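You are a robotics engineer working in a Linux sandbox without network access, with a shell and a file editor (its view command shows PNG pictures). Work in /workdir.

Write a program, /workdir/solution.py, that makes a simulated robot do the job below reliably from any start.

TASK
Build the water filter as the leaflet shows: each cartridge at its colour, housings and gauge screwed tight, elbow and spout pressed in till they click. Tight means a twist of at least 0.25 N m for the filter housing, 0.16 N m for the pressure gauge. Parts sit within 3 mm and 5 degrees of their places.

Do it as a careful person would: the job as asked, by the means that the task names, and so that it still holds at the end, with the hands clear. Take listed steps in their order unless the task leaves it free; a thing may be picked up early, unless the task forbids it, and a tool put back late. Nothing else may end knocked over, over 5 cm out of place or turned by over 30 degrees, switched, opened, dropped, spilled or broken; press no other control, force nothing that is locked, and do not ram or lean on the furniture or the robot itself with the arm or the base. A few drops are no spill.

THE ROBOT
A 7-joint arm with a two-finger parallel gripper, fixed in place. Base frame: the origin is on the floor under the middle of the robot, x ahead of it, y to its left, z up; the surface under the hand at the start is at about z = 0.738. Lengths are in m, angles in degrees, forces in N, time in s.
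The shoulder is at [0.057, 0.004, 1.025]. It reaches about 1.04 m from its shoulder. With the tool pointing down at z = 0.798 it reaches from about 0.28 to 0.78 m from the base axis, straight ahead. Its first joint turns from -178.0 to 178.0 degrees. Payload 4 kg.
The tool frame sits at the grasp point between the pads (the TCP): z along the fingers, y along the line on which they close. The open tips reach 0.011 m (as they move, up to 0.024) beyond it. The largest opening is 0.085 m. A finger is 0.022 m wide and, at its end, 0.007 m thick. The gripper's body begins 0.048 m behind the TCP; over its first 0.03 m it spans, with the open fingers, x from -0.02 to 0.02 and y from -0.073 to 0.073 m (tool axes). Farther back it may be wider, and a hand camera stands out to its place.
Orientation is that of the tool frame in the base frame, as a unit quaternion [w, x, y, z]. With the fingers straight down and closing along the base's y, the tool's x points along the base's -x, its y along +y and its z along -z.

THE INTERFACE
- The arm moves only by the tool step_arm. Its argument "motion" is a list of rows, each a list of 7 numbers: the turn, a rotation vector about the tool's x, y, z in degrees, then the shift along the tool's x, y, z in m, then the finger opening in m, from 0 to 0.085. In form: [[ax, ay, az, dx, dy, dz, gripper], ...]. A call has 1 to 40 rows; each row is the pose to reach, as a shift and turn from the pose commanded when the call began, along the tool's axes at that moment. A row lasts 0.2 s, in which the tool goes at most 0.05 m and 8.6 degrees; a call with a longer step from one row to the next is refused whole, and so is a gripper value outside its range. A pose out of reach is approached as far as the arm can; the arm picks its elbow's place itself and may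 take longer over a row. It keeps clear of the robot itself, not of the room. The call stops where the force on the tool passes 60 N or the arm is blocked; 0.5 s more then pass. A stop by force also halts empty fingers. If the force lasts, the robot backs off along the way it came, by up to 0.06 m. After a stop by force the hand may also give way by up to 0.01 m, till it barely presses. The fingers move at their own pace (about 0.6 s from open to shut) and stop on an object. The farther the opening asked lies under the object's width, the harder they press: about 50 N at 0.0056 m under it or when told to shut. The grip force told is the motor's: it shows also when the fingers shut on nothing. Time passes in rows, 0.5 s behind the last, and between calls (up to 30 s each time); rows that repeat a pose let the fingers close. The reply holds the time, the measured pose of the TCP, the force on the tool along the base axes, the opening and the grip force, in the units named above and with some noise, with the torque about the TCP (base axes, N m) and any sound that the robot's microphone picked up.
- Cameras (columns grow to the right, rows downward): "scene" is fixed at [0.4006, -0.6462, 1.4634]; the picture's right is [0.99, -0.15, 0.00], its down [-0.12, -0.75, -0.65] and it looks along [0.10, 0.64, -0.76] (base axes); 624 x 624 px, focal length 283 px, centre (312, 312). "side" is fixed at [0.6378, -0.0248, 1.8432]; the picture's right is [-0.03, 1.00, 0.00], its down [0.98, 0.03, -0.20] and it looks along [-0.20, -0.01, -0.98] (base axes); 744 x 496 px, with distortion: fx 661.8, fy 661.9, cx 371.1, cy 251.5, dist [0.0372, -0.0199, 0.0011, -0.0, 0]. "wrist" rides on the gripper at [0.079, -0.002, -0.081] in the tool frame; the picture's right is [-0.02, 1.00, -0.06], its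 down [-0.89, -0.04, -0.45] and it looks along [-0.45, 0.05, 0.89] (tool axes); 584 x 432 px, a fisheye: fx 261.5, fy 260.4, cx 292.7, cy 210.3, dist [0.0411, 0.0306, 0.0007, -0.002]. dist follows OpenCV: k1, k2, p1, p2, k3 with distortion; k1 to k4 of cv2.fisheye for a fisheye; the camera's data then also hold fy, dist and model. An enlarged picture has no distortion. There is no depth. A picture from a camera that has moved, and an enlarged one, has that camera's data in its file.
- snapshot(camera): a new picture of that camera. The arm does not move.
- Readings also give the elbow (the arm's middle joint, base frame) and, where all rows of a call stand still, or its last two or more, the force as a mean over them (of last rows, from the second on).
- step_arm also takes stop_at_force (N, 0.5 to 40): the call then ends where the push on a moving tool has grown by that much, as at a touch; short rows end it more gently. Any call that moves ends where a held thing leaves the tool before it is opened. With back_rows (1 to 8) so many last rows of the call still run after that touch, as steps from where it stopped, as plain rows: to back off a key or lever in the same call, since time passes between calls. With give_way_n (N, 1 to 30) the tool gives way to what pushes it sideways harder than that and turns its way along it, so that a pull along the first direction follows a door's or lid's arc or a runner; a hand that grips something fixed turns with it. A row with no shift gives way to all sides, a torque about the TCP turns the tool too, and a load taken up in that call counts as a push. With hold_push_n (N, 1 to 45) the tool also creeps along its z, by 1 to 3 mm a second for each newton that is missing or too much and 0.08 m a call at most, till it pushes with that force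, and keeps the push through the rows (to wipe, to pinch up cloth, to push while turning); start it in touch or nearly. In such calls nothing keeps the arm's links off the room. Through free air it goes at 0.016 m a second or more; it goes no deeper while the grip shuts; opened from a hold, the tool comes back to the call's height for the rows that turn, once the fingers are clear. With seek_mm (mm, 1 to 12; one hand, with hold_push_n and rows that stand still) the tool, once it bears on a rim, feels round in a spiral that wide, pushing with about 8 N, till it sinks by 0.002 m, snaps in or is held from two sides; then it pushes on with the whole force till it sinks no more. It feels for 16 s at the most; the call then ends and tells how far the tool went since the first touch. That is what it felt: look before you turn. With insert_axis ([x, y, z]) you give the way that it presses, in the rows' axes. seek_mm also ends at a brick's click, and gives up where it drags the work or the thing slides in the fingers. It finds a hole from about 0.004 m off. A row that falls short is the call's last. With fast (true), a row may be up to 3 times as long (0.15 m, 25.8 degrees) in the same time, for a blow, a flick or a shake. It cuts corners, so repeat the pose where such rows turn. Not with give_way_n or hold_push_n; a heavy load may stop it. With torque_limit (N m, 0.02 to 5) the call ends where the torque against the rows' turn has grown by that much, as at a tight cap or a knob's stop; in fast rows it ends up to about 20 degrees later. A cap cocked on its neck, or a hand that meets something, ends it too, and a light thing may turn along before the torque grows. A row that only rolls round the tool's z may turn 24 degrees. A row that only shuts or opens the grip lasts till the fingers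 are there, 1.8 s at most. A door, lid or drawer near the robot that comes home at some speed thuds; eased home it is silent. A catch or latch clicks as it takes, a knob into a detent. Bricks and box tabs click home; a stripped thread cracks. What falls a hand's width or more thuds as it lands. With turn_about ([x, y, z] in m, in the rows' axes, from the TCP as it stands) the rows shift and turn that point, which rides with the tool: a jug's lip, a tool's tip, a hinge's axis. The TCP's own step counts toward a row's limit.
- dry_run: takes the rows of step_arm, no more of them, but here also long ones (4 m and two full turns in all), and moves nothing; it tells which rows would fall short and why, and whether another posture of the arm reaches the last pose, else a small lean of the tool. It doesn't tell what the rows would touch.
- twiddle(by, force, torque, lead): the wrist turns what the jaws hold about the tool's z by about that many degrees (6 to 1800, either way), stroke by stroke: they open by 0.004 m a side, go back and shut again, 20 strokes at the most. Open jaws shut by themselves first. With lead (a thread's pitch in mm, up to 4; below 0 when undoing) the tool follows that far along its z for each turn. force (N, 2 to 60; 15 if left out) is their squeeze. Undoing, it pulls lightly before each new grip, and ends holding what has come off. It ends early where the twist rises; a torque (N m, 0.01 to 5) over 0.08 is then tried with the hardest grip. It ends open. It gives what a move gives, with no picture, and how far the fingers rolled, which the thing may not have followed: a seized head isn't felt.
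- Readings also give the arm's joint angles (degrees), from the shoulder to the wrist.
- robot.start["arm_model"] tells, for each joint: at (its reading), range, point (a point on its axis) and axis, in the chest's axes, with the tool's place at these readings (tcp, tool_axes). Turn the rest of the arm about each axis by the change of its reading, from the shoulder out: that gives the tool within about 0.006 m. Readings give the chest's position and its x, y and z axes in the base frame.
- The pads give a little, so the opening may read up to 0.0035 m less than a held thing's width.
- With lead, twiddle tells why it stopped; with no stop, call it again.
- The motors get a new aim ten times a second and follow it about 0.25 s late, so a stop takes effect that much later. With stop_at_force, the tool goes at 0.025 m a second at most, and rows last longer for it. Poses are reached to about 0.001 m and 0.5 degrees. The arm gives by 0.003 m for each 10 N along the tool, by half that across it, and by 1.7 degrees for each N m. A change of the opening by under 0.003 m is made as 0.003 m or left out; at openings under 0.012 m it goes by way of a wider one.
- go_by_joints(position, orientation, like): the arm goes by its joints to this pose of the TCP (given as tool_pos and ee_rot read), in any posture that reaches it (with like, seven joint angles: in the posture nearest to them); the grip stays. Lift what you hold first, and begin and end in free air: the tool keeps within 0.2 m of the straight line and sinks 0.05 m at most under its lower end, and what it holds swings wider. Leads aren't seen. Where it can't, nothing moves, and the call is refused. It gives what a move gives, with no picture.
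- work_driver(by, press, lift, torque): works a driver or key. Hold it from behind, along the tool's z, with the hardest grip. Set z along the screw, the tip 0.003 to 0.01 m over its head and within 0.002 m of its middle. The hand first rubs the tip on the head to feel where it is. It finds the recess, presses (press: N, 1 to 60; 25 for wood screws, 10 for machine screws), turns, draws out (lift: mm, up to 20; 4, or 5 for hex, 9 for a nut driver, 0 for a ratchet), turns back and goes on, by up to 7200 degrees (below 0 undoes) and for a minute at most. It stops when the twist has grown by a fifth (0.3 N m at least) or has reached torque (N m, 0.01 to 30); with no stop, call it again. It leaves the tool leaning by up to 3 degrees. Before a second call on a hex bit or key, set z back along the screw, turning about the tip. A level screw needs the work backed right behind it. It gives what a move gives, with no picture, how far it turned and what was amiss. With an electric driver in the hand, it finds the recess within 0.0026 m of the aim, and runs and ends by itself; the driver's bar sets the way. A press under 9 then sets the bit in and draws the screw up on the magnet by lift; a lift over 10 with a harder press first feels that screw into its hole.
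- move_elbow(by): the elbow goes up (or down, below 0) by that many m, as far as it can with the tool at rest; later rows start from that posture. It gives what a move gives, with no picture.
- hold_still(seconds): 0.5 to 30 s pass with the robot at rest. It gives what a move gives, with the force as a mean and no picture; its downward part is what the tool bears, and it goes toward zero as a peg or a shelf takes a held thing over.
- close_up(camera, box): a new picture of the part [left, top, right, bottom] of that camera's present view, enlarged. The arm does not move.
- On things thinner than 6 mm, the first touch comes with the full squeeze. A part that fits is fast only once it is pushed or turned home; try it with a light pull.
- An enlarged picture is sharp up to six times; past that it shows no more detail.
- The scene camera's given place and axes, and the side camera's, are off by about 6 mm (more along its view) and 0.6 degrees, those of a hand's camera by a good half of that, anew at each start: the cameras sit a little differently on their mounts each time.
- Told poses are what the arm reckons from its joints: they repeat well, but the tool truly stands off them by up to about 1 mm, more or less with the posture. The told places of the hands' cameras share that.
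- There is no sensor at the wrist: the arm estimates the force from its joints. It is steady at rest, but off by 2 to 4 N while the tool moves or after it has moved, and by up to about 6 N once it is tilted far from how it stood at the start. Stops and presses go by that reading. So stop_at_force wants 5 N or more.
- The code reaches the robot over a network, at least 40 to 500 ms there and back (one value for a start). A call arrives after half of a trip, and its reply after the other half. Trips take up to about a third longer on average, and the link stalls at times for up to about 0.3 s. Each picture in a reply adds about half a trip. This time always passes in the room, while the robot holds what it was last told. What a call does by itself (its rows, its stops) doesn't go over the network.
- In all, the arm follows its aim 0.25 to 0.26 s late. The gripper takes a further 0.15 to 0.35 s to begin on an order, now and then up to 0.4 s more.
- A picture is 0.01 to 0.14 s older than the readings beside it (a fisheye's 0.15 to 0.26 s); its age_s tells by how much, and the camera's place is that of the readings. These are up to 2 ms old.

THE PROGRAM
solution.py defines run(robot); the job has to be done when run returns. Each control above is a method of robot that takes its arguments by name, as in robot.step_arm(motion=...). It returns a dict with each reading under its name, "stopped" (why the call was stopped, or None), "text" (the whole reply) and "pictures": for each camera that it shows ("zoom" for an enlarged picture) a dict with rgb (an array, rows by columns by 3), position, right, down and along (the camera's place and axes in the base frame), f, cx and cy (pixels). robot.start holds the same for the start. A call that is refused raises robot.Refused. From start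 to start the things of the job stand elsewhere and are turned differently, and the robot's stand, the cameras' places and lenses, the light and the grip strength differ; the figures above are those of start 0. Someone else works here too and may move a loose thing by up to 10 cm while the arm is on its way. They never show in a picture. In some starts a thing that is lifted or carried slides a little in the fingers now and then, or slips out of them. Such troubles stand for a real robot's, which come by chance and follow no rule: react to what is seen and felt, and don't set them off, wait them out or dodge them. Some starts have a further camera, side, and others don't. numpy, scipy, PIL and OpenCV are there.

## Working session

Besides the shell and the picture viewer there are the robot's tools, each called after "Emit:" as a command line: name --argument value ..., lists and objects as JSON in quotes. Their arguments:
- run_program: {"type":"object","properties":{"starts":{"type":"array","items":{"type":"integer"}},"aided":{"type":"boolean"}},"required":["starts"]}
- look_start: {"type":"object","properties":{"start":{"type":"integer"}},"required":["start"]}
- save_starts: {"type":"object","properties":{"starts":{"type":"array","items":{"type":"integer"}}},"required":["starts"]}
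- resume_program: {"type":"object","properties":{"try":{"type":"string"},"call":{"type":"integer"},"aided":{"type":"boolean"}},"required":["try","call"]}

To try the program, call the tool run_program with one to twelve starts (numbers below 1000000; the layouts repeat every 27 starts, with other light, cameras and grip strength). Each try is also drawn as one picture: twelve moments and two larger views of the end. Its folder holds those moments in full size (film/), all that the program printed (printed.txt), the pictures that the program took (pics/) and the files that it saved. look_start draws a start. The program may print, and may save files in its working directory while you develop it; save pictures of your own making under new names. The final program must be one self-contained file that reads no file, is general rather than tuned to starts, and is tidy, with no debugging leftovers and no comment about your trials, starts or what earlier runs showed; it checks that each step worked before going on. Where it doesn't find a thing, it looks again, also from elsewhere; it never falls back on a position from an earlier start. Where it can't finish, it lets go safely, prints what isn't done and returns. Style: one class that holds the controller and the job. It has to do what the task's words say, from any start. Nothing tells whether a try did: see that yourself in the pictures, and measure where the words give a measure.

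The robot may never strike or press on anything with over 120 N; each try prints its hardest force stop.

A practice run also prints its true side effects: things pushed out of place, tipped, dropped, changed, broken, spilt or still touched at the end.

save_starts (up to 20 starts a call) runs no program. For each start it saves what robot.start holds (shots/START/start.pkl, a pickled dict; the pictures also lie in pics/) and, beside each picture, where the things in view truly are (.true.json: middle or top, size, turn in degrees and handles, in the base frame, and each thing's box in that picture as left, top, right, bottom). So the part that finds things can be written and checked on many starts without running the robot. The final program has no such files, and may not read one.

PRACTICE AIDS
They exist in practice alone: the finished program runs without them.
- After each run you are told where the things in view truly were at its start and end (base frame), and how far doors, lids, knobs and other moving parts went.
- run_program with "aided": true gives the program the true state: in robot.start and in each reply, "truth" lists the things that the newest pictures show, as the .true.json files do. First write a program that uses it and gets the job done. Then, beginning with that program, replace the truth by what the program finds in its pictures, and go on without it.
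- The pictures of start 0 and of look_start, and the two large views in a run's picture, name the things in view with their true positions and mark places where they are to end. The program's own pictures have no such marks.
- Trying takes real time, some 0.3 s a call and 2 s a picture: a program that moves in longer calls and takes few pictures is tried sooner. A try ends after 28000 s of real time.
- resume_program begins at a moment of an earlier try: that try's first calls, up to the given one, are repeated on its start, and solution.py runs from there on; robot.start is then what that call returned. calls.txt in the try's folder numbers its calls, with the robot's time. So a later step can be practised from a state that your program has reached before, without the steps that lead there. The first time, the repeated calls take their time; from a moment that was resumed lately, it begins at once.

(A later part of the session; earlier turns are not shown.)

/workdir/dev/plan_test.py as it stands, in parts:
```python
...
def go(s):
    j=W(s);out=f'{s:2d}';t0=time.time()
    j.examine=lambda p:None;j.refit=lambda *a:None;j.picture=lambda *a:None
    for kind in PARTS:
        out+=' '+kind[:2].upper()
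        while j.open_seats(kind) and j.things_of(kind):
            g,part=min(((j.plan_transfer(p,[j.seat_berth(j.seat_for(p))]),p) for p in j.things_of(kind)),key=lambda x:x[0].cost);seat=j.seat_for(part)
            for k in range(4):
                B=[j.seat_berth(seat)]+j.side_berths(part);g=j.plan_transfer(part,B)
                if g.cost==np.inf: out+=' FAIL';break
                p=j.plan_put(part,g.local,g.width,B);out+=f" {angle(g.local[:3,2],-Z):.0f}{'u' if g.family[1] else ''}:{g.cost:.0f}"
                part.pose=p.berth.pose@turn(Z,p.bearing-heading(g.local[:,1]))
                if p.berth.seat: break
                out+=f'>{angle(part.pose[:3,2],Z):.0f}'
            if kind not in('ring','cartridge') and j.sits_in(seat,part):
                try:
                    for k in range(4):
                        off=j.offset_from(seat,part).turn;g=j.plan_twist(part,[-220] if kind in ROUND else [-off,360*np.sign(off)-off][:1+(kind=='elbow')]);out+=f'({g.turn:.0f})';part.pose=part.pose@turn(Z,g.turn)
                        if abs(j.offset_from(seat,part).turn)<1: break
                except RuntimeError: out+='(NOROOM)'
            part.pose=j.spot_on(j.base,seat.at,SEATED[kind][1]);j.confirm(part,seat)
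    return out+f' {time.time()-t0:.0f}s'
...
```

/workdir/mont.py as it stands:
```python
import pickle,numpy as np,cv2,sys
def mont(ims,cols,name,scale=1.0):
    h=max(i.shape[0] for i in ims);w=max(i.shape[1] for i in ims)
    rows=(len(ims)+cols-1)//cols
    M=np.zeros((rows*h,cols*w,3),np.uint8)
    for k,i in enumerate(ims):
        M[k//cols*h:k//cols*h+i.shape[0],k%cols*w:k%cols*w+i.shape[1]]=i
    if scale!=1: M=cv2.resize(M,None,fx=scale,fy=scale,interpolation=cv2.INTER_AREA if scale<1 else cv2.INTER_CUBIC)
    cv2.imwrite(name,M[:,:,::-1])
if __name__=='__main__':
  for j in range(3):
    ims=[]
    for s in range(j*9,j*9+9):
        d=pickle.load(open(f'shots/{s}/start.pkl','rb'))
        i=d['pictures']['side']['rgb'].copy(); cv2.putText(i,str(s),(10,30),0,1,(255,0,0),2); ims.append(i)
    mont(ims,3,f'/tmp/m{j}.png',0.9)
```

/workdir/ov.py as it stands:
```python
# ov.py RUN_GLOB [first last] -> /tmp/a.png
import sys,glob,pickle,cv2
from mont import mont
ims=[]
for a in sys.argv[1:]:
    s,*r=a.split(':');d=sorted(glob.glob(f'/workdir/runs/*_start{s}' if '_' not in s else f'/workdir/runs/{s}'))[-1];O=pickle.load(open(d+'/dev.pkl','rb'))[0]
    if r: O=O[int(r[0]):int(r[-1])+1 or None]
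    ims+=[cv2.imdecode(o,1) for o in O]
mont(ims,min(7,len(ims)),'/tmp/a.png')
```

Emit:
run_program --starts '[4,6,11,12,14,19,21,25]' --aided true

```text
start 4: the program ran to its end; ended at 564 s after 277 calls; force stops 0; side effects: none; picture: runs/023_start4/film.png
truly, at the start (base frame, m): filter base middle [0.492, 0.217, 0.761], turned -67.0 degrees; sealing ring middle [0.401, 0.517, 0.75], turned 70.0 degrees; white cartridge middle [0.363, 0.609, 0.781], turned 87.0 degrees; sealing ring middle [0.493, 0.479, 0.75], turned -134.0 degrees; black cartridge middle [0.59, 0.594, 0.781], turned 144.0 degrees; sealing ring middle [0.579, 0.448, 0.75], turned -131.0 degrees; orange cartridge middle [0.505, 0.565, 0.781], turned -44.0 degrees; filter housing middle [0.368, 0.093, 0.759], turned 84.0 degrees; filter housing middle [0.513, -0.028, 0.759], turned -14.0 degrees; filter housing middle [0.703, 0.07, 0.759], turned -19.0 degrees; pressure gauge middle [0.532, -0.114, 0.75], turned 26.0 degrees; inlet elbow middle [0.439, -0.075, 0.738], turned 59.0 degrees; swan-neck spout middle [0.627, -0.22, 0.819], turned -7.0 degrees; fitting block middle [0.545, -0.179, 0.744], turned -97.0 degrees
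truly, at the end (base frame, m): filter base middle [0.492, 0.217, 0.761], turned -67.0 degrees; sealing ring middle [0.404, 0.511, 0.75], turned 70.0 degrees; white cartridge middle [0.363, 0.609, 0.781], turned 87.0 degrees; sealing ring middle [0.524, 0.231, 0.767], turned -127.0 degrees; black cartridge middle [0.59, 0.594, 0.781], turned 144.0 degrees; sealing ring middle [0.583, 0.441, 0.75], turned -131.0 degrees; orange cartridge middle [0.505, 0.565, 0.781], turned -44.0 degrees; filter housing middle [0.368, 0.093, 0.759], turned 84.0 degrees; filter housing middle [0.513, -0.028, 0.759], turned -14.0 degrees; filter housing middle [0.703, 0.07, 0.759], turned -19.0 degrees; pressure gauge middle [0.532, -0.114, 0.75], turned 26.0 degrees; inlet elbow middle [0.439, -0.075, 0.738], turned 59.0 degrees; swan-neck spout middle [0.627, -0.22, 0.819], turned -7.0 degrees; seal rest middle [0.497, 0.475, 0.739], turned -110.0 degrees; fitting block middle [0.545, -0.179, 0.744], turned -97.0 degrees; leaflet middle [0.868, 0.239, 0.863], turned -83.0 degrees
Setback: the fingers met something on their way to the ring
Setback: the ring can't be gripped where it lies
Setback: the ring can't be gripped where it lies
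Setback: the ring can't be gripped where it lies
enough

start 6: the program ran to its end; ended at 348 s after 197 calls; force stops 1, the hardest at 60 N; side effects: none; picture: runs/023_start6/film.png
truly, at the start (base frame, m): filter base middle [0.635, 0.146, 0.773], turned 116.0 degrees; sealing ring middle [0.507, 0.395, 0.761], turned 68.0 degrees; white cartridge middle [0.542, 0.46, 0.794], turned 46.0 degrees; sealing ring middle [0.598, 0.39, 0.761], turned -93.0 degrees; black cartridge middle [0.621, -0.086, 0.794], turned 43.0 degrees; sealing ring middle [0.689, 0.379, 0.761], turned -69.0 degrees; orange cartridge middle [0.398, 0.422, 0.794], turned -164.0 degrees; filter housing middle [0.498, -0.08, 0.771], turned 155.0 degrees; filter housing middle [0.682, 0.478, 0.81], turned -58.0 degrees; filter housing middle [0.767, -0.069, 0.771], turned 65.0 degrees; pressure gauge middle [0.697, -0.284, 0.763], turned 13.0 degrees; inlet elbow middle [0.564, -0.239, 0.75], turned -76.0 degrees; swan-neck spout middle [0.706, -0.194, 0.833], turned 10.0 degrees; seal rest middle [0.601, 0.388, 0.751], turned -95.0 degrees
truly, at the end (base frame, m): filter base middle [0.635, 0.146, 0.773], turned 116.0 degrees; sealing ring middle [0.603, 0.129, 0.78], turned 48.0 degrees; white cartridge middle [0.542, 0.46, 0.794], turned 46.0 degrees; sealing ring middle [0.648, 0.037, 0.78], turned -117.0 degrees; black cartridge middle [0.621, -0.086, 0.794], turned 43.0 degrees; sealing ring middle [0.557, 0.223, 0.78], turned 4.0 degrees; orange cartridge middle [0.398, 0.422, 0.794], turned -164.0 degrees; filter housing middle [0.498, -0.08, 0.771], turned 155.0 degrees; filter housing middle [0.682, 0.478, 0.81], turned -58.0 degrees; filter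 housing middle [0.767, -0.069, 0.771], turned 65.0 degrees; pressure gauge middle [0.697, -0.284, 0.763], turned 13.0 degrees; inlet elbow middle [0.564, -0.239, 0.75], turned -76.0 degrees; swan-neck spout middle [0.706, -0.194, 0.833], turned 10.0 degrees; seal rest middle [0.607, 0.372, 0.751], turned -95.0 degrees; leaflet middle [0.921, 0.241, 0.875], turned -80.0 degrees; fitting block middle [0.613, -0.178, 0.756], turned -80.0 degrees
Setback: the fingers missed the ring
stop

start 11: the program ran to its end; ended at 417 s after 227 calls; force stops 0; side effects: none; picture: runs/023_start11/film.png
truly, at the start (base frame, m): filter base middle [0.544, 0.078, 0.776], turned 163.0 degrees; sealing ring middle [0.388, 0.278, 0.766], turned -78.0 degrees; white cartridge middle [0.695, 0.422, 0.796], turned -4.0 degrees; sealing ring middle [0.473, 0.291, 0.766], turned -72.0 degrees; black cartridge middle [0.457, 0.397, 0.796], turned -133.0 degrees; sealing ring middle [0.565, 0.306, 0.766], turned -83.0 degrees; orange cartridge middle [0.653, 0.338, 0.796], turned 4.0 degrees; filter housing middle [0.38, -0.132, 0.774], turned -147.0 degrees; filter housing middle [0.527, -0.131, 0.774], turned 168.0 degrees; filter housing middle [0.733, -0.153, 0.774], turned 71.0 degrees; pressure gauge middle [0.502, -0.339, 0.766], turned 175.0 degrees; inlet elbow middle [0.421, -0.361, 0.754], turned 162.0 degrees; swan-neck spout middle [0.572, -0.292, 0.831], turned -8.0 degrees; seal rest middle [0.476, 0.29, 0.756], turned -82.0 degrees
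truly, at the end (base frame, m): filter base middle [0.547, 0.065, 0.776], turned 167.0 degrees; sealing ring middle [0.54, 0.032, 0.782], turned -109.0 degrees; white cartridge middle [0.695, 0.422, 0.796], turned -4.0 degrees; sealing ring middle [0.446, 0.053, 0.782], turned -170.0 degrees; black cartridge middle [0.457, 0.397, 0.796], turned -133.0 degrees; sealing ring middle [0.633, 0.011, 0.782], turned -132.0 degrees; orange cartridge middle [0.653, 0.338, 0.796], turned 4.0 degrees; filter housing middle [0.38, -0.132, 0.774], turned -147.0 degrees; filter housing middle [0.527, -0.131, 0.774], turned 168.0 degrees; filter housing middle [0.733, -0.153, 0.774], turned 71.0 degrees; pressure gauge middle [0.502, -0.339, 0.766], turned 175.0 degrees; inlet elbow middle [0.421, -0.361, 0.754], turned 162.0 degrees; swan-neck spout middle [0.572, -0.292, 0.831], turned -8.0 degrees; seal rest middle [0.485, 0.28, 0.756], turned -78.0 degrees; fitting block middle [0.495, -0.251, 0.76], turned -98.0 degrees; leaflet middle [0.877, 0.149, 0.88], turned -97.0 degrees
Setback: the ring can't be put down as it is held
Setback: the ring can't be put down as it is held
stop

start 12: the program ran to its end; ended at 607 s after 326 calls; force stops 0; side effects: none; picture: runs/023_start12/film.png
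truly, at the start (base frame, m): filter base middle [0.452, 0.054, 0.766], turned -81.0 degrees; sealing ring middle [0.488, 0.299, 0.753], turned -90.0 degrees; white cartridge middle [0.757, 0.251, 0.788], turned -73.0 degrees; sealing ring middle [0.576, 0.294, 0.753], turned -92.0 degrees; black cartridge middle [0.477, 0.403, 0.788], turned -146.0 degrees; sealing ring middle [0.674, 0.293, 0.753], turned -96.0 degrees; orange cartridge middle [0.71, 0.389, 0.788], turned -49.0 degrees; filter housing middle [0.463, -0.196, 0.764], turned 13.0 degrees; filter housing middle [0.608, -0.125, 0.764], turned -114.0 degrees; filter housing middle [0.727, -0.065, 0.764], turned -112.0 degrees; pressure gauge middle [0.619, -0.336, 0.756], turned 10.0 degrees; inlet elbow middle [0.531, -0.375, 0.743], turned 118.0 degrees; swan-neck spout middle [0.676, -0.287, 0.828], turned 7.0 degrees; fitting block middle [0.581, -0.265, 0.749], turned -83.0 degrees
truly, at the end (base frame, m): filter base middle [0.453, 0.055, 0.766], turned -81.0 degrees; sealing ring middle [0.507, -0.045, 0.773], turned -137.0 degrees; white cartridge middle [0.757, 0.251, 0.788], turned -73.0 degrees; sealing ring middle [0.489, 0.061, 0.773], turned -106.0 degrees; black cartridge middle [0.477, 0.403, 0.788], turned -146.0 degrees; sealing ring middle [0.472, 0.168, 0.773], turned 172.0 degrees; orange cartridge middle [0.71, 0.389, 0.788], turned -49.0 degrees; filter housing middle [0.463, -0.196, 0.764], turned 13.0 degrees; filter housing middle [0.608, -0.125, 0.764], turned -114.0 degrees; filter housing middle [0.727, -0.065, 0.764], turned -112.0 degrees; pressure gauge middle [0.619, -0.336, 0.756], turned 10.0 degrees; inlet elbow middle [0.531, -0.375, 0.743], turned 118.0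 degrees; swan-neck spout middle [0.676, -0.287, 0.828], turned 7.0 degrees; fitting block middle [0.581, -0.265, 0.749], turned -83.0 degrees; seal rest middle [0.586, 0.29, 0.743], turned -91.0 degrees; leaflet middle [0.927, 0.077, 0.867], turned -90.0 degrees
Setback: the fingers met something on their way to the ring
Setback: the ring can't be put down as it is held
Setback: the ring can't be put down as it is held
Setback: the ring isn't where it was seen
stop

start 14: the program ran to its end; ended at 394 s after 224 calls; force stops 0; side effects: none; picture: runs/023_start14/film.png
truly, at the start (base frame, m): filter base middle [0.499, 0.169, 0.773], turned 7.0 degrees; sealing ring middle [0.367, 0.377, 0.763], turned 80.0 degrees; white cartridge middle [0.518, -0.024, 0.792], turned -96.0 degrees; sealing ring middle [0.455, 0.369, 0.763], turned 88.0 degrees; black cartridge middle [0.375, 0.486, 0.792], turned 44.0 degrees; sealing ring middle [0.541, 0.355, 0.763], turned 79.0 degrees; orange cartridge middle [0.572, 0.518, 0.792], turned 95.0 degrees; filter housing middle [0.408, 0.036, 0.771], turned -179.0 degrees; filter housing middle [0.456, 0.502, 0.807], turned -28.0 degrees; filter housing middle [0.619, -0.104, 0.771], turned -101.0 degrees; pressure gauge middle [0.503, -0.276, 0.764], turned -83.0 degrees; inlet elbow middle [0.398, -0.132, 0.752], turned -103.0 degrees; swan-neck spout middle [0.574, -0.256, 0.827], turned -1.0 degrees; fitting block middle [0.496, -0.225, 0.758], turned -91.0 degrees; leaflet middle [0.818, 0.018, 0.878], turned -89.0 degrees
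truly, at the end (base frame, m): filter base middle [0.498, 0.179, 0.773], turned 6.0 degrees; sealing ring middle [0.402, 0.2, 0.779], turned 53.0 degrees; white cartridge middle [0.518, -0.024, 0.792], turned -96.0 degrees; sealing ring middle [0.587, 0.221, 0.779], turned 87.0 degrees; black cartridge middle [0.375, 0.486, 0.792], turned 44.0 degrees; sealing ring middle [0.494, 0.211, 0.779], turned 62.0 degrees; orange cartridge middle [0.572, 0.518, 0.792], turned 95.0 degrees; filter housing middle [0.408, 0.036, 0.771], turned -179.0 degrees; filter housing middle [0.456, 0.502, 0.807], turned -28.0 degrees; filter housing middle [0.619, -0.104, 0.771], turned -101.0 degrees; pressure gauge middle [0.503, -0.276, 0.764], turned -83.0 degrees; inlet elbow middle [0.398, -0.132, 0.752], turned -103.0 degrees; swan-neck spout middle [0.574, -0.256, 0.827], turned -1.0 degrees; seal rest middle [0.452, 0.369, 0.753], turned -97.0 degrees; leaflet middle [0.818, 0.018, 0.878], turned -89.0 degrees
Setback: the ring can't be put down as it is held
Setback: the ring can't be put down as it is held
stop

start 19: the program ran to its end; ended at 247 s after 141 calls; force stops 0; side effects: none; picture: runs/023_start19/film.png
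truly, at the start (base frame, m): filter base middle [0.555, 0.169, 0.768], turned -170.0 degrees; sealing ring middle [0.467, 0.332, 0.758], turned 93.0 degrees; white cartridge middle [0.657, 0.421, 0.788], turned 78.0 degrees; sealing ring middle [0.567, 0.338, 0.758], turned 96.0 degrees; black cartridge middle [0.574, 0.454, 0.788], turned -110.0 degrees; sealing ring middle [0.66, 0.343, 0.758], turned 93.0 degrees; orange cartridge middle [0.374, 0.33, 0.788], turned -117.0 degrees; filter housing middle [0.41, -0.057, 0.766], turned 19.0 degrees; filter housing middle [0.573, -0.004, 0.766], turned 166.0 degrees; filter housing middle [0.711, -0.061, 0.766], turned -19.0 degrees; pressure gauge middle [0.537, -0.279, 0.758], turned -55.0 degrees; inlet elbow middle [0.408, -0.257, 0.746], turned 19.0 degrees; swan-neck spout middle [0.655, -0.249, 0.824], turned -17.0 degrees; fitting block middle [0.585, -0.197, 0.752], turned -107.0 degrees
truly, at the end (base frame, m): filter base middle [0.555, 0.169, 0.768], turned -170.0 degrees; sealing ring middle [0.56, 0.136, 0.774], turned 63.0 degrees; white cartridge middle [0.657, 0.421, 0.788], turned 78.0 degrees; sealing ring middle [0.657, 0.152, 0.774], turned 77.0 degrees; black cartridge middle [0.574, 0.454, 0.788], turned -110.0 degrees; sealing ring middle [0.465, 0.118, 0.774], turned 87.0 degrees; orange cartridge middle [0.374, 0.33, 0.788], turned -117.0 degrees; filter housing middle [0.41, -0.057, 0.766], turned 19.0 degrees; filter housing middle [0.573, -0.004, 0.766], turned 166.0 degrees; filter housing middle [0.711, -0.061, 0.766], turned -19.0 degrees; pressure gauge middle [0.537, -0.279, 0.758], turned -55.0 degrees; inlet elbow middle [0.408, -0.257, 0.746], turned 19.0 degrees; swan-neck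 spout middle [0.655, -0.249, 0.824], turned -17.0 degrees; seal rest middle [0.571, 0.326, 0.747], turned -87.0 degrees; fitting block middle [0.585, -0.197, 0.752], turned -107.0 degrees; leaflet middle [0.867, 0.212, 0.872], turned -94.0 degrees
stop

start 21: the program ran to its end; ended at 248 s after 139 calls; force stops 0; side effects: none; picture: runs/023_start21/film.png
truly, at the start (base frame, m): filter base middle [0.485, 0.086, 0.761], turned 103.0 degrees; sealing ring middle [0.343, 0.256, 0.749], turned 89.0 degrees; white cartridge middle [0.356, 0.366, 0.781], turned -136.0 degrees; sealing ring middle [0.428, 0.281, 0.749], turned 124.0 degrees; black cartridge middle [0.5, 0.398, 0.781], turned -63.0 degrees; sealing ring middle [0.524, 0.31, 0.749], turned -75.0 degrees; orange cartridge middle [0.646, 0.461, 0.781], turned 126.0 degrees; filter housing middle [0.439, -0.147, 0.759], turned -163.0 degrees; filter housing middle [0.554, -0.195, 0.759], turned -150.0 degrees; filter housing middle [0.727, -0.183, 0.759], turned -179.0 degrees; pressure gauge middle [0.578, -0.371, 0.751], turned -94.0 degrees; inlet elbow middle [0.512, -0.356, 0.739], turned -177.0 degrees; swan-neck spout middle [0.661, -0.311, 0.817], turned -1.0 degrees; seal rest middle [0.431, 0.282, 0.74], turned -74.0 degrees
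truly, at the end (base frame, m): filter base middle [0.485, 0.086, 0.761], turned 103.0 degrees; sealing ring middle [0.428, 0.173, 0.767], turned 78.0 degrees; white cartridge middle [0.356, 0.366, 0.781], turned -136.0 degrees; sealing ring middle [0.475, -0.016, 0.767], turned 113.0 degrees; black cartridge middle [0.5, 0.398, 0.781], turned -63.0 degrees; sealing ring middle [0.453, 0.077, 0.777], turned -164.0 degrees; orange cartridge middle [0.646, 0.461, 0.781], turned 126.0 degrees; filter housing middle [0.439, -0.147, 0.759], turned -163.0 degrees; filter housing middle [0.554, -0.195, 0.759], turned -150.0 degrees; filter housing middle [0.727, -0.183, 0.759], turned -179.0 degrees; pressure gauge middle [0.578, -0.371, 0.751], turned -94.0 degrees; inlet elbow middle [0.512, -0.356, 0.739], turned -177.0 degrees; swan-neck spout middle [0.661, -0.311, 0.817], turned -1.0 degrees; seal rest middle [0.432, 0.288, 0.74], turned -77.0 degrees; leaflet middle [0.826, 0.172, 0.865], turned -88.0 degrees
stop

start 25: the program ran to its end; ended at 321 s after 142 calls; force stops 0; side effects: none; picture: runs/023_start25/film.png
truly, at the start (base frame, m): filter base middle [0.513, 0.01, 0.761], turned -94.0 degrees; sealing ring middle [0.505, 0.237, 0.75], turned 80.0 degrees; white cartridge middle [0.731, 0.328, 0.781], turned 11.0 degrees; sealing ring middle [0.587, 0.222, 0.75], turned -123.0 degrees; black cartridge middle [0.654, 0.278, 0.781], turned -113.0 degrees; sealing ring middle [0.68, 0.2, 0.75], turned 63.0 degrees; orange cartridge middle [0.495, 0.34, 0.781], turned 100.0 degrees; filter housing middle [0.43, -0.23, 0.759], turned 163.0 degrees; filter housing middle [0.569, -0.255, 0.796], turned -100.0 degrees;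 filter housing middle [0.708, -0.245, 0.759], turned -134.0 degrees; pressure gauge middle [0.51, -0.422, 0.751], turned -174.0 degrees; inlet elbow middle [0.434, -0.394, 0.739], turned -123.0 degrees; swan-neck spout middle [0.594, -0.384, 0.817], turned -9.0 degrees; fitting block middle [0.517, -0.341, 0.745], turned -99.0 degrees
truly, at the end (base frame, m): filter base middle [0.513, 0.01, 0.761], turned -94.0 degrees; sealing ring middle [0.547, 0.007, 0.767], turned 54.0 degrees; white cartridge middle [0.731, 0.328, 0.781], turned 11.0 degrees; sealing ring middle [0.54, -0.089, 0.767], turned 154.0 degrees; black cartridge middle [0.654, 0.278, 0.781], turned -113.0 degrees; sealing ring middle [0.555, 0.105, 0.767], turned 63.0 degrees; orange cartridge middle [0.495, 0.34, 0.781], turned 100.0 degrees; filter housing middle [0.43, -0.23, 0.759], turned 163.0 degrees; filter housing middle [0.569, -0.255, 0.796], turned -100.0 degrees; filter housing middle [0.708, -0.245, 0.759], turned -134.0 degrees; pressure gauge middle [0.51, -0.422, 0.751], turned -174.0 degrees; inlet elbow middle [0.434, -0.394, 0.739], turned -123.0 degrees; swan-neck spout middle [0.594, -0.384, 0.817], turned -9.0 degrees; fitting block middle [0.517, -0.341, 0.745], turned -99.0 degrees; seal rest middle [0.6, 0.206, 0.74], turned -101.0 degrees; leaflet middle [0.847, 0.059, 0.865], turned -97.0 degrees
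stop
```

```bash
cd /workdir && for s in 4 6 11 12 14 19 21 25; do echo "## $s"; ./lg $s | grep 'RESULT\|SETBACK\|ODD' | sed "s/  */ /g; s/RuntimeError: //; s/f mount_next mount_next//; s/['{},:]//g" | cut -c1-120; done; ./lg 6 | grep -v 'plan\|stock' | sed 's/  */ /g' | head -8
```

```text
## 4
 105.7 ODD ring [368 552] 4s
 187.7 RESULT var 1 dir 180 err 1.5 gap 6.4 aside 0.3 above 8.6 lean 12.5
 201.2 SETBACK the fingers met something on their way to the ring <  take reach_for
 256.3 ODD ring [368 552] 4s
 303.1 SETBACK the ring cant be gripped where it lies < 
 388.2 SETBACK the ring cant be gripped where it lies < 
 438.1 ODD ring [368 552] 4s
 475.4 SETBACK the ring cant be gripped where it lies < 
 525.3 ODD ring [368 552] 4s
 563.8 SETBACK the ring cant be gripped where it lies < 
## 6
 98.6 ODD ring [368 552] 4s
 173.3 RESULT var 0 dir 180 err 3 gap 6.4 aside 0.6 above 10.0 lean 24.8
 184.6 SETBACK the fingers missed the ring <  take shut_on
 231.1 ODD ring [368 552] 4s
 306.3 RESULT var 0 dir 90 err 1.5 gap 6.4 aside 1.0 above -0.6 lean 0.1
 347.4 RESULT var 0 dir 0 err 1 gap 6.4 aside 0.3 above -0.7 lean 0.1
## 11
 184.9 RESULT var 0 dir 180 err 3 gap 5.9 aside 0.9 above 10.2 lean 25.5
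 202.8 SETBACK the ring cant be put down as it is held <  put put hover
 202.8 SETBACK the ring cant be put down as it is held < f put put hover
 331.5 RESULT var 0 dir 180 err 1 gap 6.5 aside 0.4 above -0.5 lean 0.0
 374.9 RESULT var 0 dir 225 err 1.5 gap 6.5 aside 1.1 above -0.5 lean 0.6
 416.4 RESULT var 0 dir 180 err 1 gap 6.5 aside 1.1 above -0.5 lean 0.6
## 12
 102.5 ODD ring [368 552] 5s
 170.6 RESULT var 1 dir 180 err 1.5 gap 6.4 aside 1.1 above -0.4 lean 4.1
 220.6 ODD ring [120 120] 1s
 220.6 RESULT var 1 dir 135 err 1.5 gap 6.4 aside 0.3 above 11.3 lean 18.6
 234.3 SETBACK the fingers met something on their way to the ring <  take reach_for
 282.5 ODD ring [368 552] 4s
 348.1 SETBACK the ring cant be put down as it is held <  put put hover
 348.1 SETBACK the ring cant be put down as it is held < f put put hover
 412.0 ODD ring [368 552] 5s
 481.3 RESULT var 1 dir 225 err 0.8 gap 6.4 aside 1.1 above -0.2 lean 4.4
 488.9 ODD ring [120 120] 1s
 488.9 SETBACK the ring isnt where it was seen <  examine examine
 536.7 ODD ring [368 552] 4s
 606.5 RESULT var 1 dir 180 err 1 gap 6.4 aside 0.6 above -0.2 lean 4.1
## 14
 99.2 ODD ring [368 552] 4s
 175.3 RESULT var 0 dir 180 err 3 gap 6.5 aside 0.6 above 8.8 lean 20.6
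 192.1 SETBACK the ring cant be put down as it is held <  put put hover
 192.1 SETBACK the ring cant be put down as it is held < f put put hover
 315.6 RESULT var 0 dir 180 err 1 gap 6.5 aside 0.4 above -0.6 lean 0.2
 356.6 RESULT var 0 dir 135 err 1.5 gap 6.1 aside 0.7 above -0.3 lean 0.2
 393.7 RESULT var 0 dir 180 err 1 gap 6.5 aside 1.1 above -0.6 lean 0.4
## 19
 167.3 RESULT var 1 dir 180 err 1.5 gap 6.5 aside 1.1 above -0.1 lean 3.5
 206.6 RESULT var 1 dir 270 err 1.5 gap 6.5 aside 0.1 above -0.4 lean 3.7
 247.0 RESULT var 1 dir 180 err 1 gap 6.0 aside 0.3 above -0.3 lean 4.2
## 21
 102.4 ODD ring [368 552] 4s
 169.4 RESULT var 0 dir 180 err 3 gap 6.0 aside 1.7 above 0.3 lean 0.8
 210.4 RESULT var 0 dir 270 err 1.5 gap 6.4 aside 0.6 above -0.3 lean 0.3
 248.3 RESULT var 0 dir 180 err 1 gap 6.4 aside 0.5 above -0.6 lean 0.3
## 25
 124.3 ODD ring [368 552] 4s
 208.7 RESULT var 1 dir 180 err 1.5 gap 6.1 aside 0.4 above -0.3 lean 4.2
 263.8 RESULT var 1 dir 225 err 1.5 gap 6.5 aside 1.1 above -0.4 lean 3.7
 320.2 RESULT var 1 dir 0 err 1 gap 6.5 aside 1.3 above -0.2 lean 4.1
 56.5 calibrate 12 0.78 s 1.042 [-0.4 -0.5 -1.3] [ 0.6 -2.1 0.8] err [ 0.7 0.6 -1.3] tilt 0.0/0 yaw 116.2/116.0
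 98.6 calibrate 16 0.77 s 1.041 [-1.1 -0.2 -2.0] [-0.7 -1.5 0.8] err [-0.5 0.3 0.3] tilt 0.0/0 yaw 116.2/116.0
 98.6 ODD ring [368 552] 4s
 98.6 == next ring
 136.3 #0 exam ring sc 0.89 moved [-0.0 -0.5 1.7] [ 0.8 0.1 -0.9] err [-0.9 -0.3 0.4] tilt 1.4/0
 142.0 #2 refit ring sc 0.89 moved [ 0.1 0.1 -0.3] [-0.0 -0.1 -0.1] err [-0.9 -0.2 0.1] tilt 1.4/0
 151.6 #3 load ring sc 0.83 moved [ 0.4 -0.1 -0.3] [ 0.0 -0.9 -0.3] err [ 0.2 -0.3 0.4] tilt 2.1/0
 156.1 #4 refit base sc 0.75 moved [ 0.1 -0.2 -0.0] [-0.0 -0.0 0.0] err [-0.5 0.2 0.3] tilt 0.0/0 yaw 116.2/116.0
```

```bash
cd /workdir && for s in 21 11 4 12; do echo "## $s"; ./lg $s | grep '#' | grep -v 'base' | sed "s/  */ /g; s/moved.*err/err/" | awk '{printf "%s %s %s %s; ", $2,$3,$6,$NF}'; echo; done; ./lg 4 198 202; ./lg 11 196 203; ./lg 6 181 185; ./py ov.py 21:6:6 21:13:13 11:6:10 4:7:11 12:33:34
```

```text
## 21
#0 exam 0.90 1.3/0; #2 refit 0.89 1.3/0; #3 load 0.85 1.7/0; #5 load 0.87 0.3/2; #6 refit 0.60 0.8/23; #7 exam 0.90 1.4/0; #9 refit 0.85 1.4/0; #10 load 0.87 1.3/0; #12 load 0.85 0.2/2; #13 refit 0.86 0.3/0; #14 exam 0.87 2.0/0; #16 refit 0.88 2.0/0; #17 load 0.82 1.8/1; #19 load 0.83 0.4/3; #20 refit 0.86 0.3/0; 
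## 11
#0 exam 0.89 1.1/0; #2 refit 0.87 1.1/0; #3 load 0.84 0.9/1; #5 load 0.89 0.2/1; #6 FAILED 0.17 0.3/24; #7 exam 0.81 25.5/24; #9 refit 0.77 25.4/24; #10 load 0.58 34.9/36; #11 exam 0.91 0.9/0; #13 refit 0.88 1.0/0; #14 load 0.90 1.3/0; #16 load 0.88 0.3/2; #17 refit 0.89 0.1/0; #18 exam 0.93 0.7/0; #20 refit 0.93 0.7/0; #21 load 0.88 0.5/1; #23 load 0.86 0.3/1; #24 refit 0.85 0.6/0; #25 exam 0.88 1.3/0; #27 refit 0.89 1.3/0; #28 load 0.87 1.4/0; #30 load 0.88 0.4/1; #31 refit 0.86 0.5/0; 
## 4
#0 exam 0.88 0.5/0; #2 refit 0.88 0.4/0; #3 load 0.84 1.0/0; #5 load 0.84 0.2/1; #6 refit 0.59 6.7/14; #7 exam 0.79 12.4/14; #9 refit 0.85 12.5/14; #10 exam 0.86 1.2/0; #12 exam 0.56 5.6/0; #14 exam 0.81 1.2/0; #16 exam 0.76 2.6/0; #18 exam 0.75 2.6/0; 
## 12
#0 exam 0.92 0.5/0; #2 refit 0.88 0.5/0; #3 load 0.84 0.8/0; #5 load 0.82 0.0/1; #6 refit 0.74 4.0/0; #7 exam 0.91 0.3/0; #9 refit 0.88 0.2/0; #10 load 0.83 0.4/1; #12 load 0.85 0.3/1; #13 FAILED 0.19 4.9/18; #14 exam 0.79 18.6/18; #16 refit 0.88 18.6/18; #17 exam 0.87 19.1/18; #19 refit 0.89 19.1/18; #20 load 0.56 24.6/28; #21 exam 0.86 0.6/0; #23 refit 0.86 0.6/0; #24 load 0.85 0.8/0; #26 load 0.76 1.9/5; #27 refit 0.70 4.4/0; #28 NOTFOUND 0.08 1.9/0; #30 exam 0.92 0.6/0; #32 refit 0.90 0.7/0; #33 load 0.83 1.0/0; #35 load 0.81 0.2/1; #36 refit 0.74 4.1/0; 
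 198.0 .step [-0.1 -0.1 0.0 -0.2 -0.2 4.9 21.1] p [540.2 212.0 844.1] F [-0.4 0.5 -0.7] Tz 0.01 g 20.9 
 201.2 .step [ 0.0 -0.0 -0.0 -0.0 -0.0 43.0 21.1] {'saf': 8} p [539.8 213.0 808.5] F [0.8 1.3 1.5] Tz 0.07 g 20.9 STOP stopped in row 12: the force on the tool changed by as much 
 201.2 SETBACK RuntimeError: the fingers met something on their way to the ring < f mount_next mount_next take reach_for
 198.2 .step [ 0.0 -0.0 0.0 0.0 -0.0 43.0 20.7] {'saf': 8} p [560.3 40.9 818.4] F [ 2.5 -1.1 5.2] Tz 0.0 g 20.9 
 200.0 .step [0.0 0.0 0.0 0.0 0.0 0.0 0.0] p [558.1 39.8 818.6] F [-2.2 -3.1 6.8] Tz 0.49 g 7.9 
 201.6 .step [ 0.2 -0.5 -0.9 -12.8 -5.0 -34.3 0.0] p [558.4 39.9 853.6] F [ 0.1 -0.5 -9.0] Tz -0.18 g 7.6 
 202.8 #10 load ring sc 0.58 moved [ 4.4 -1.2 -2.3] [-0.4 13.8 2.5] err [ 1.9 -0.1 0.7] tilt 34.9/36
 202.8 SETBACK RuntimeError: the ring can't be put down as it is held < f mount_next mount_next put put hover
 202.8 SETBACK RuntimeError: the ring can't be put down as it is held < f put put hover
 183.3 .step [-0.0 -0.0 -0.0 0.0 0.0 43.0 14.3] {'saf': 8} p [615.0 113.1 821.0] F [ 0.6 -1.1 5.1] Tz 0.11 g 13.6 
 184.6 .step [0.0 0.0 0.0 0.0 0.0 0.0 0.0] p [614.4 114.5 821.6] F [-0.9 0.1 1.0] Tz -0.11 g 0.0 STOP stopped in row 1: the force on the tool passed its limit at 
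 184.6 SETBACK RuntimeError: the fingers missed the ring < f mount_next mount_next take shut_on
```

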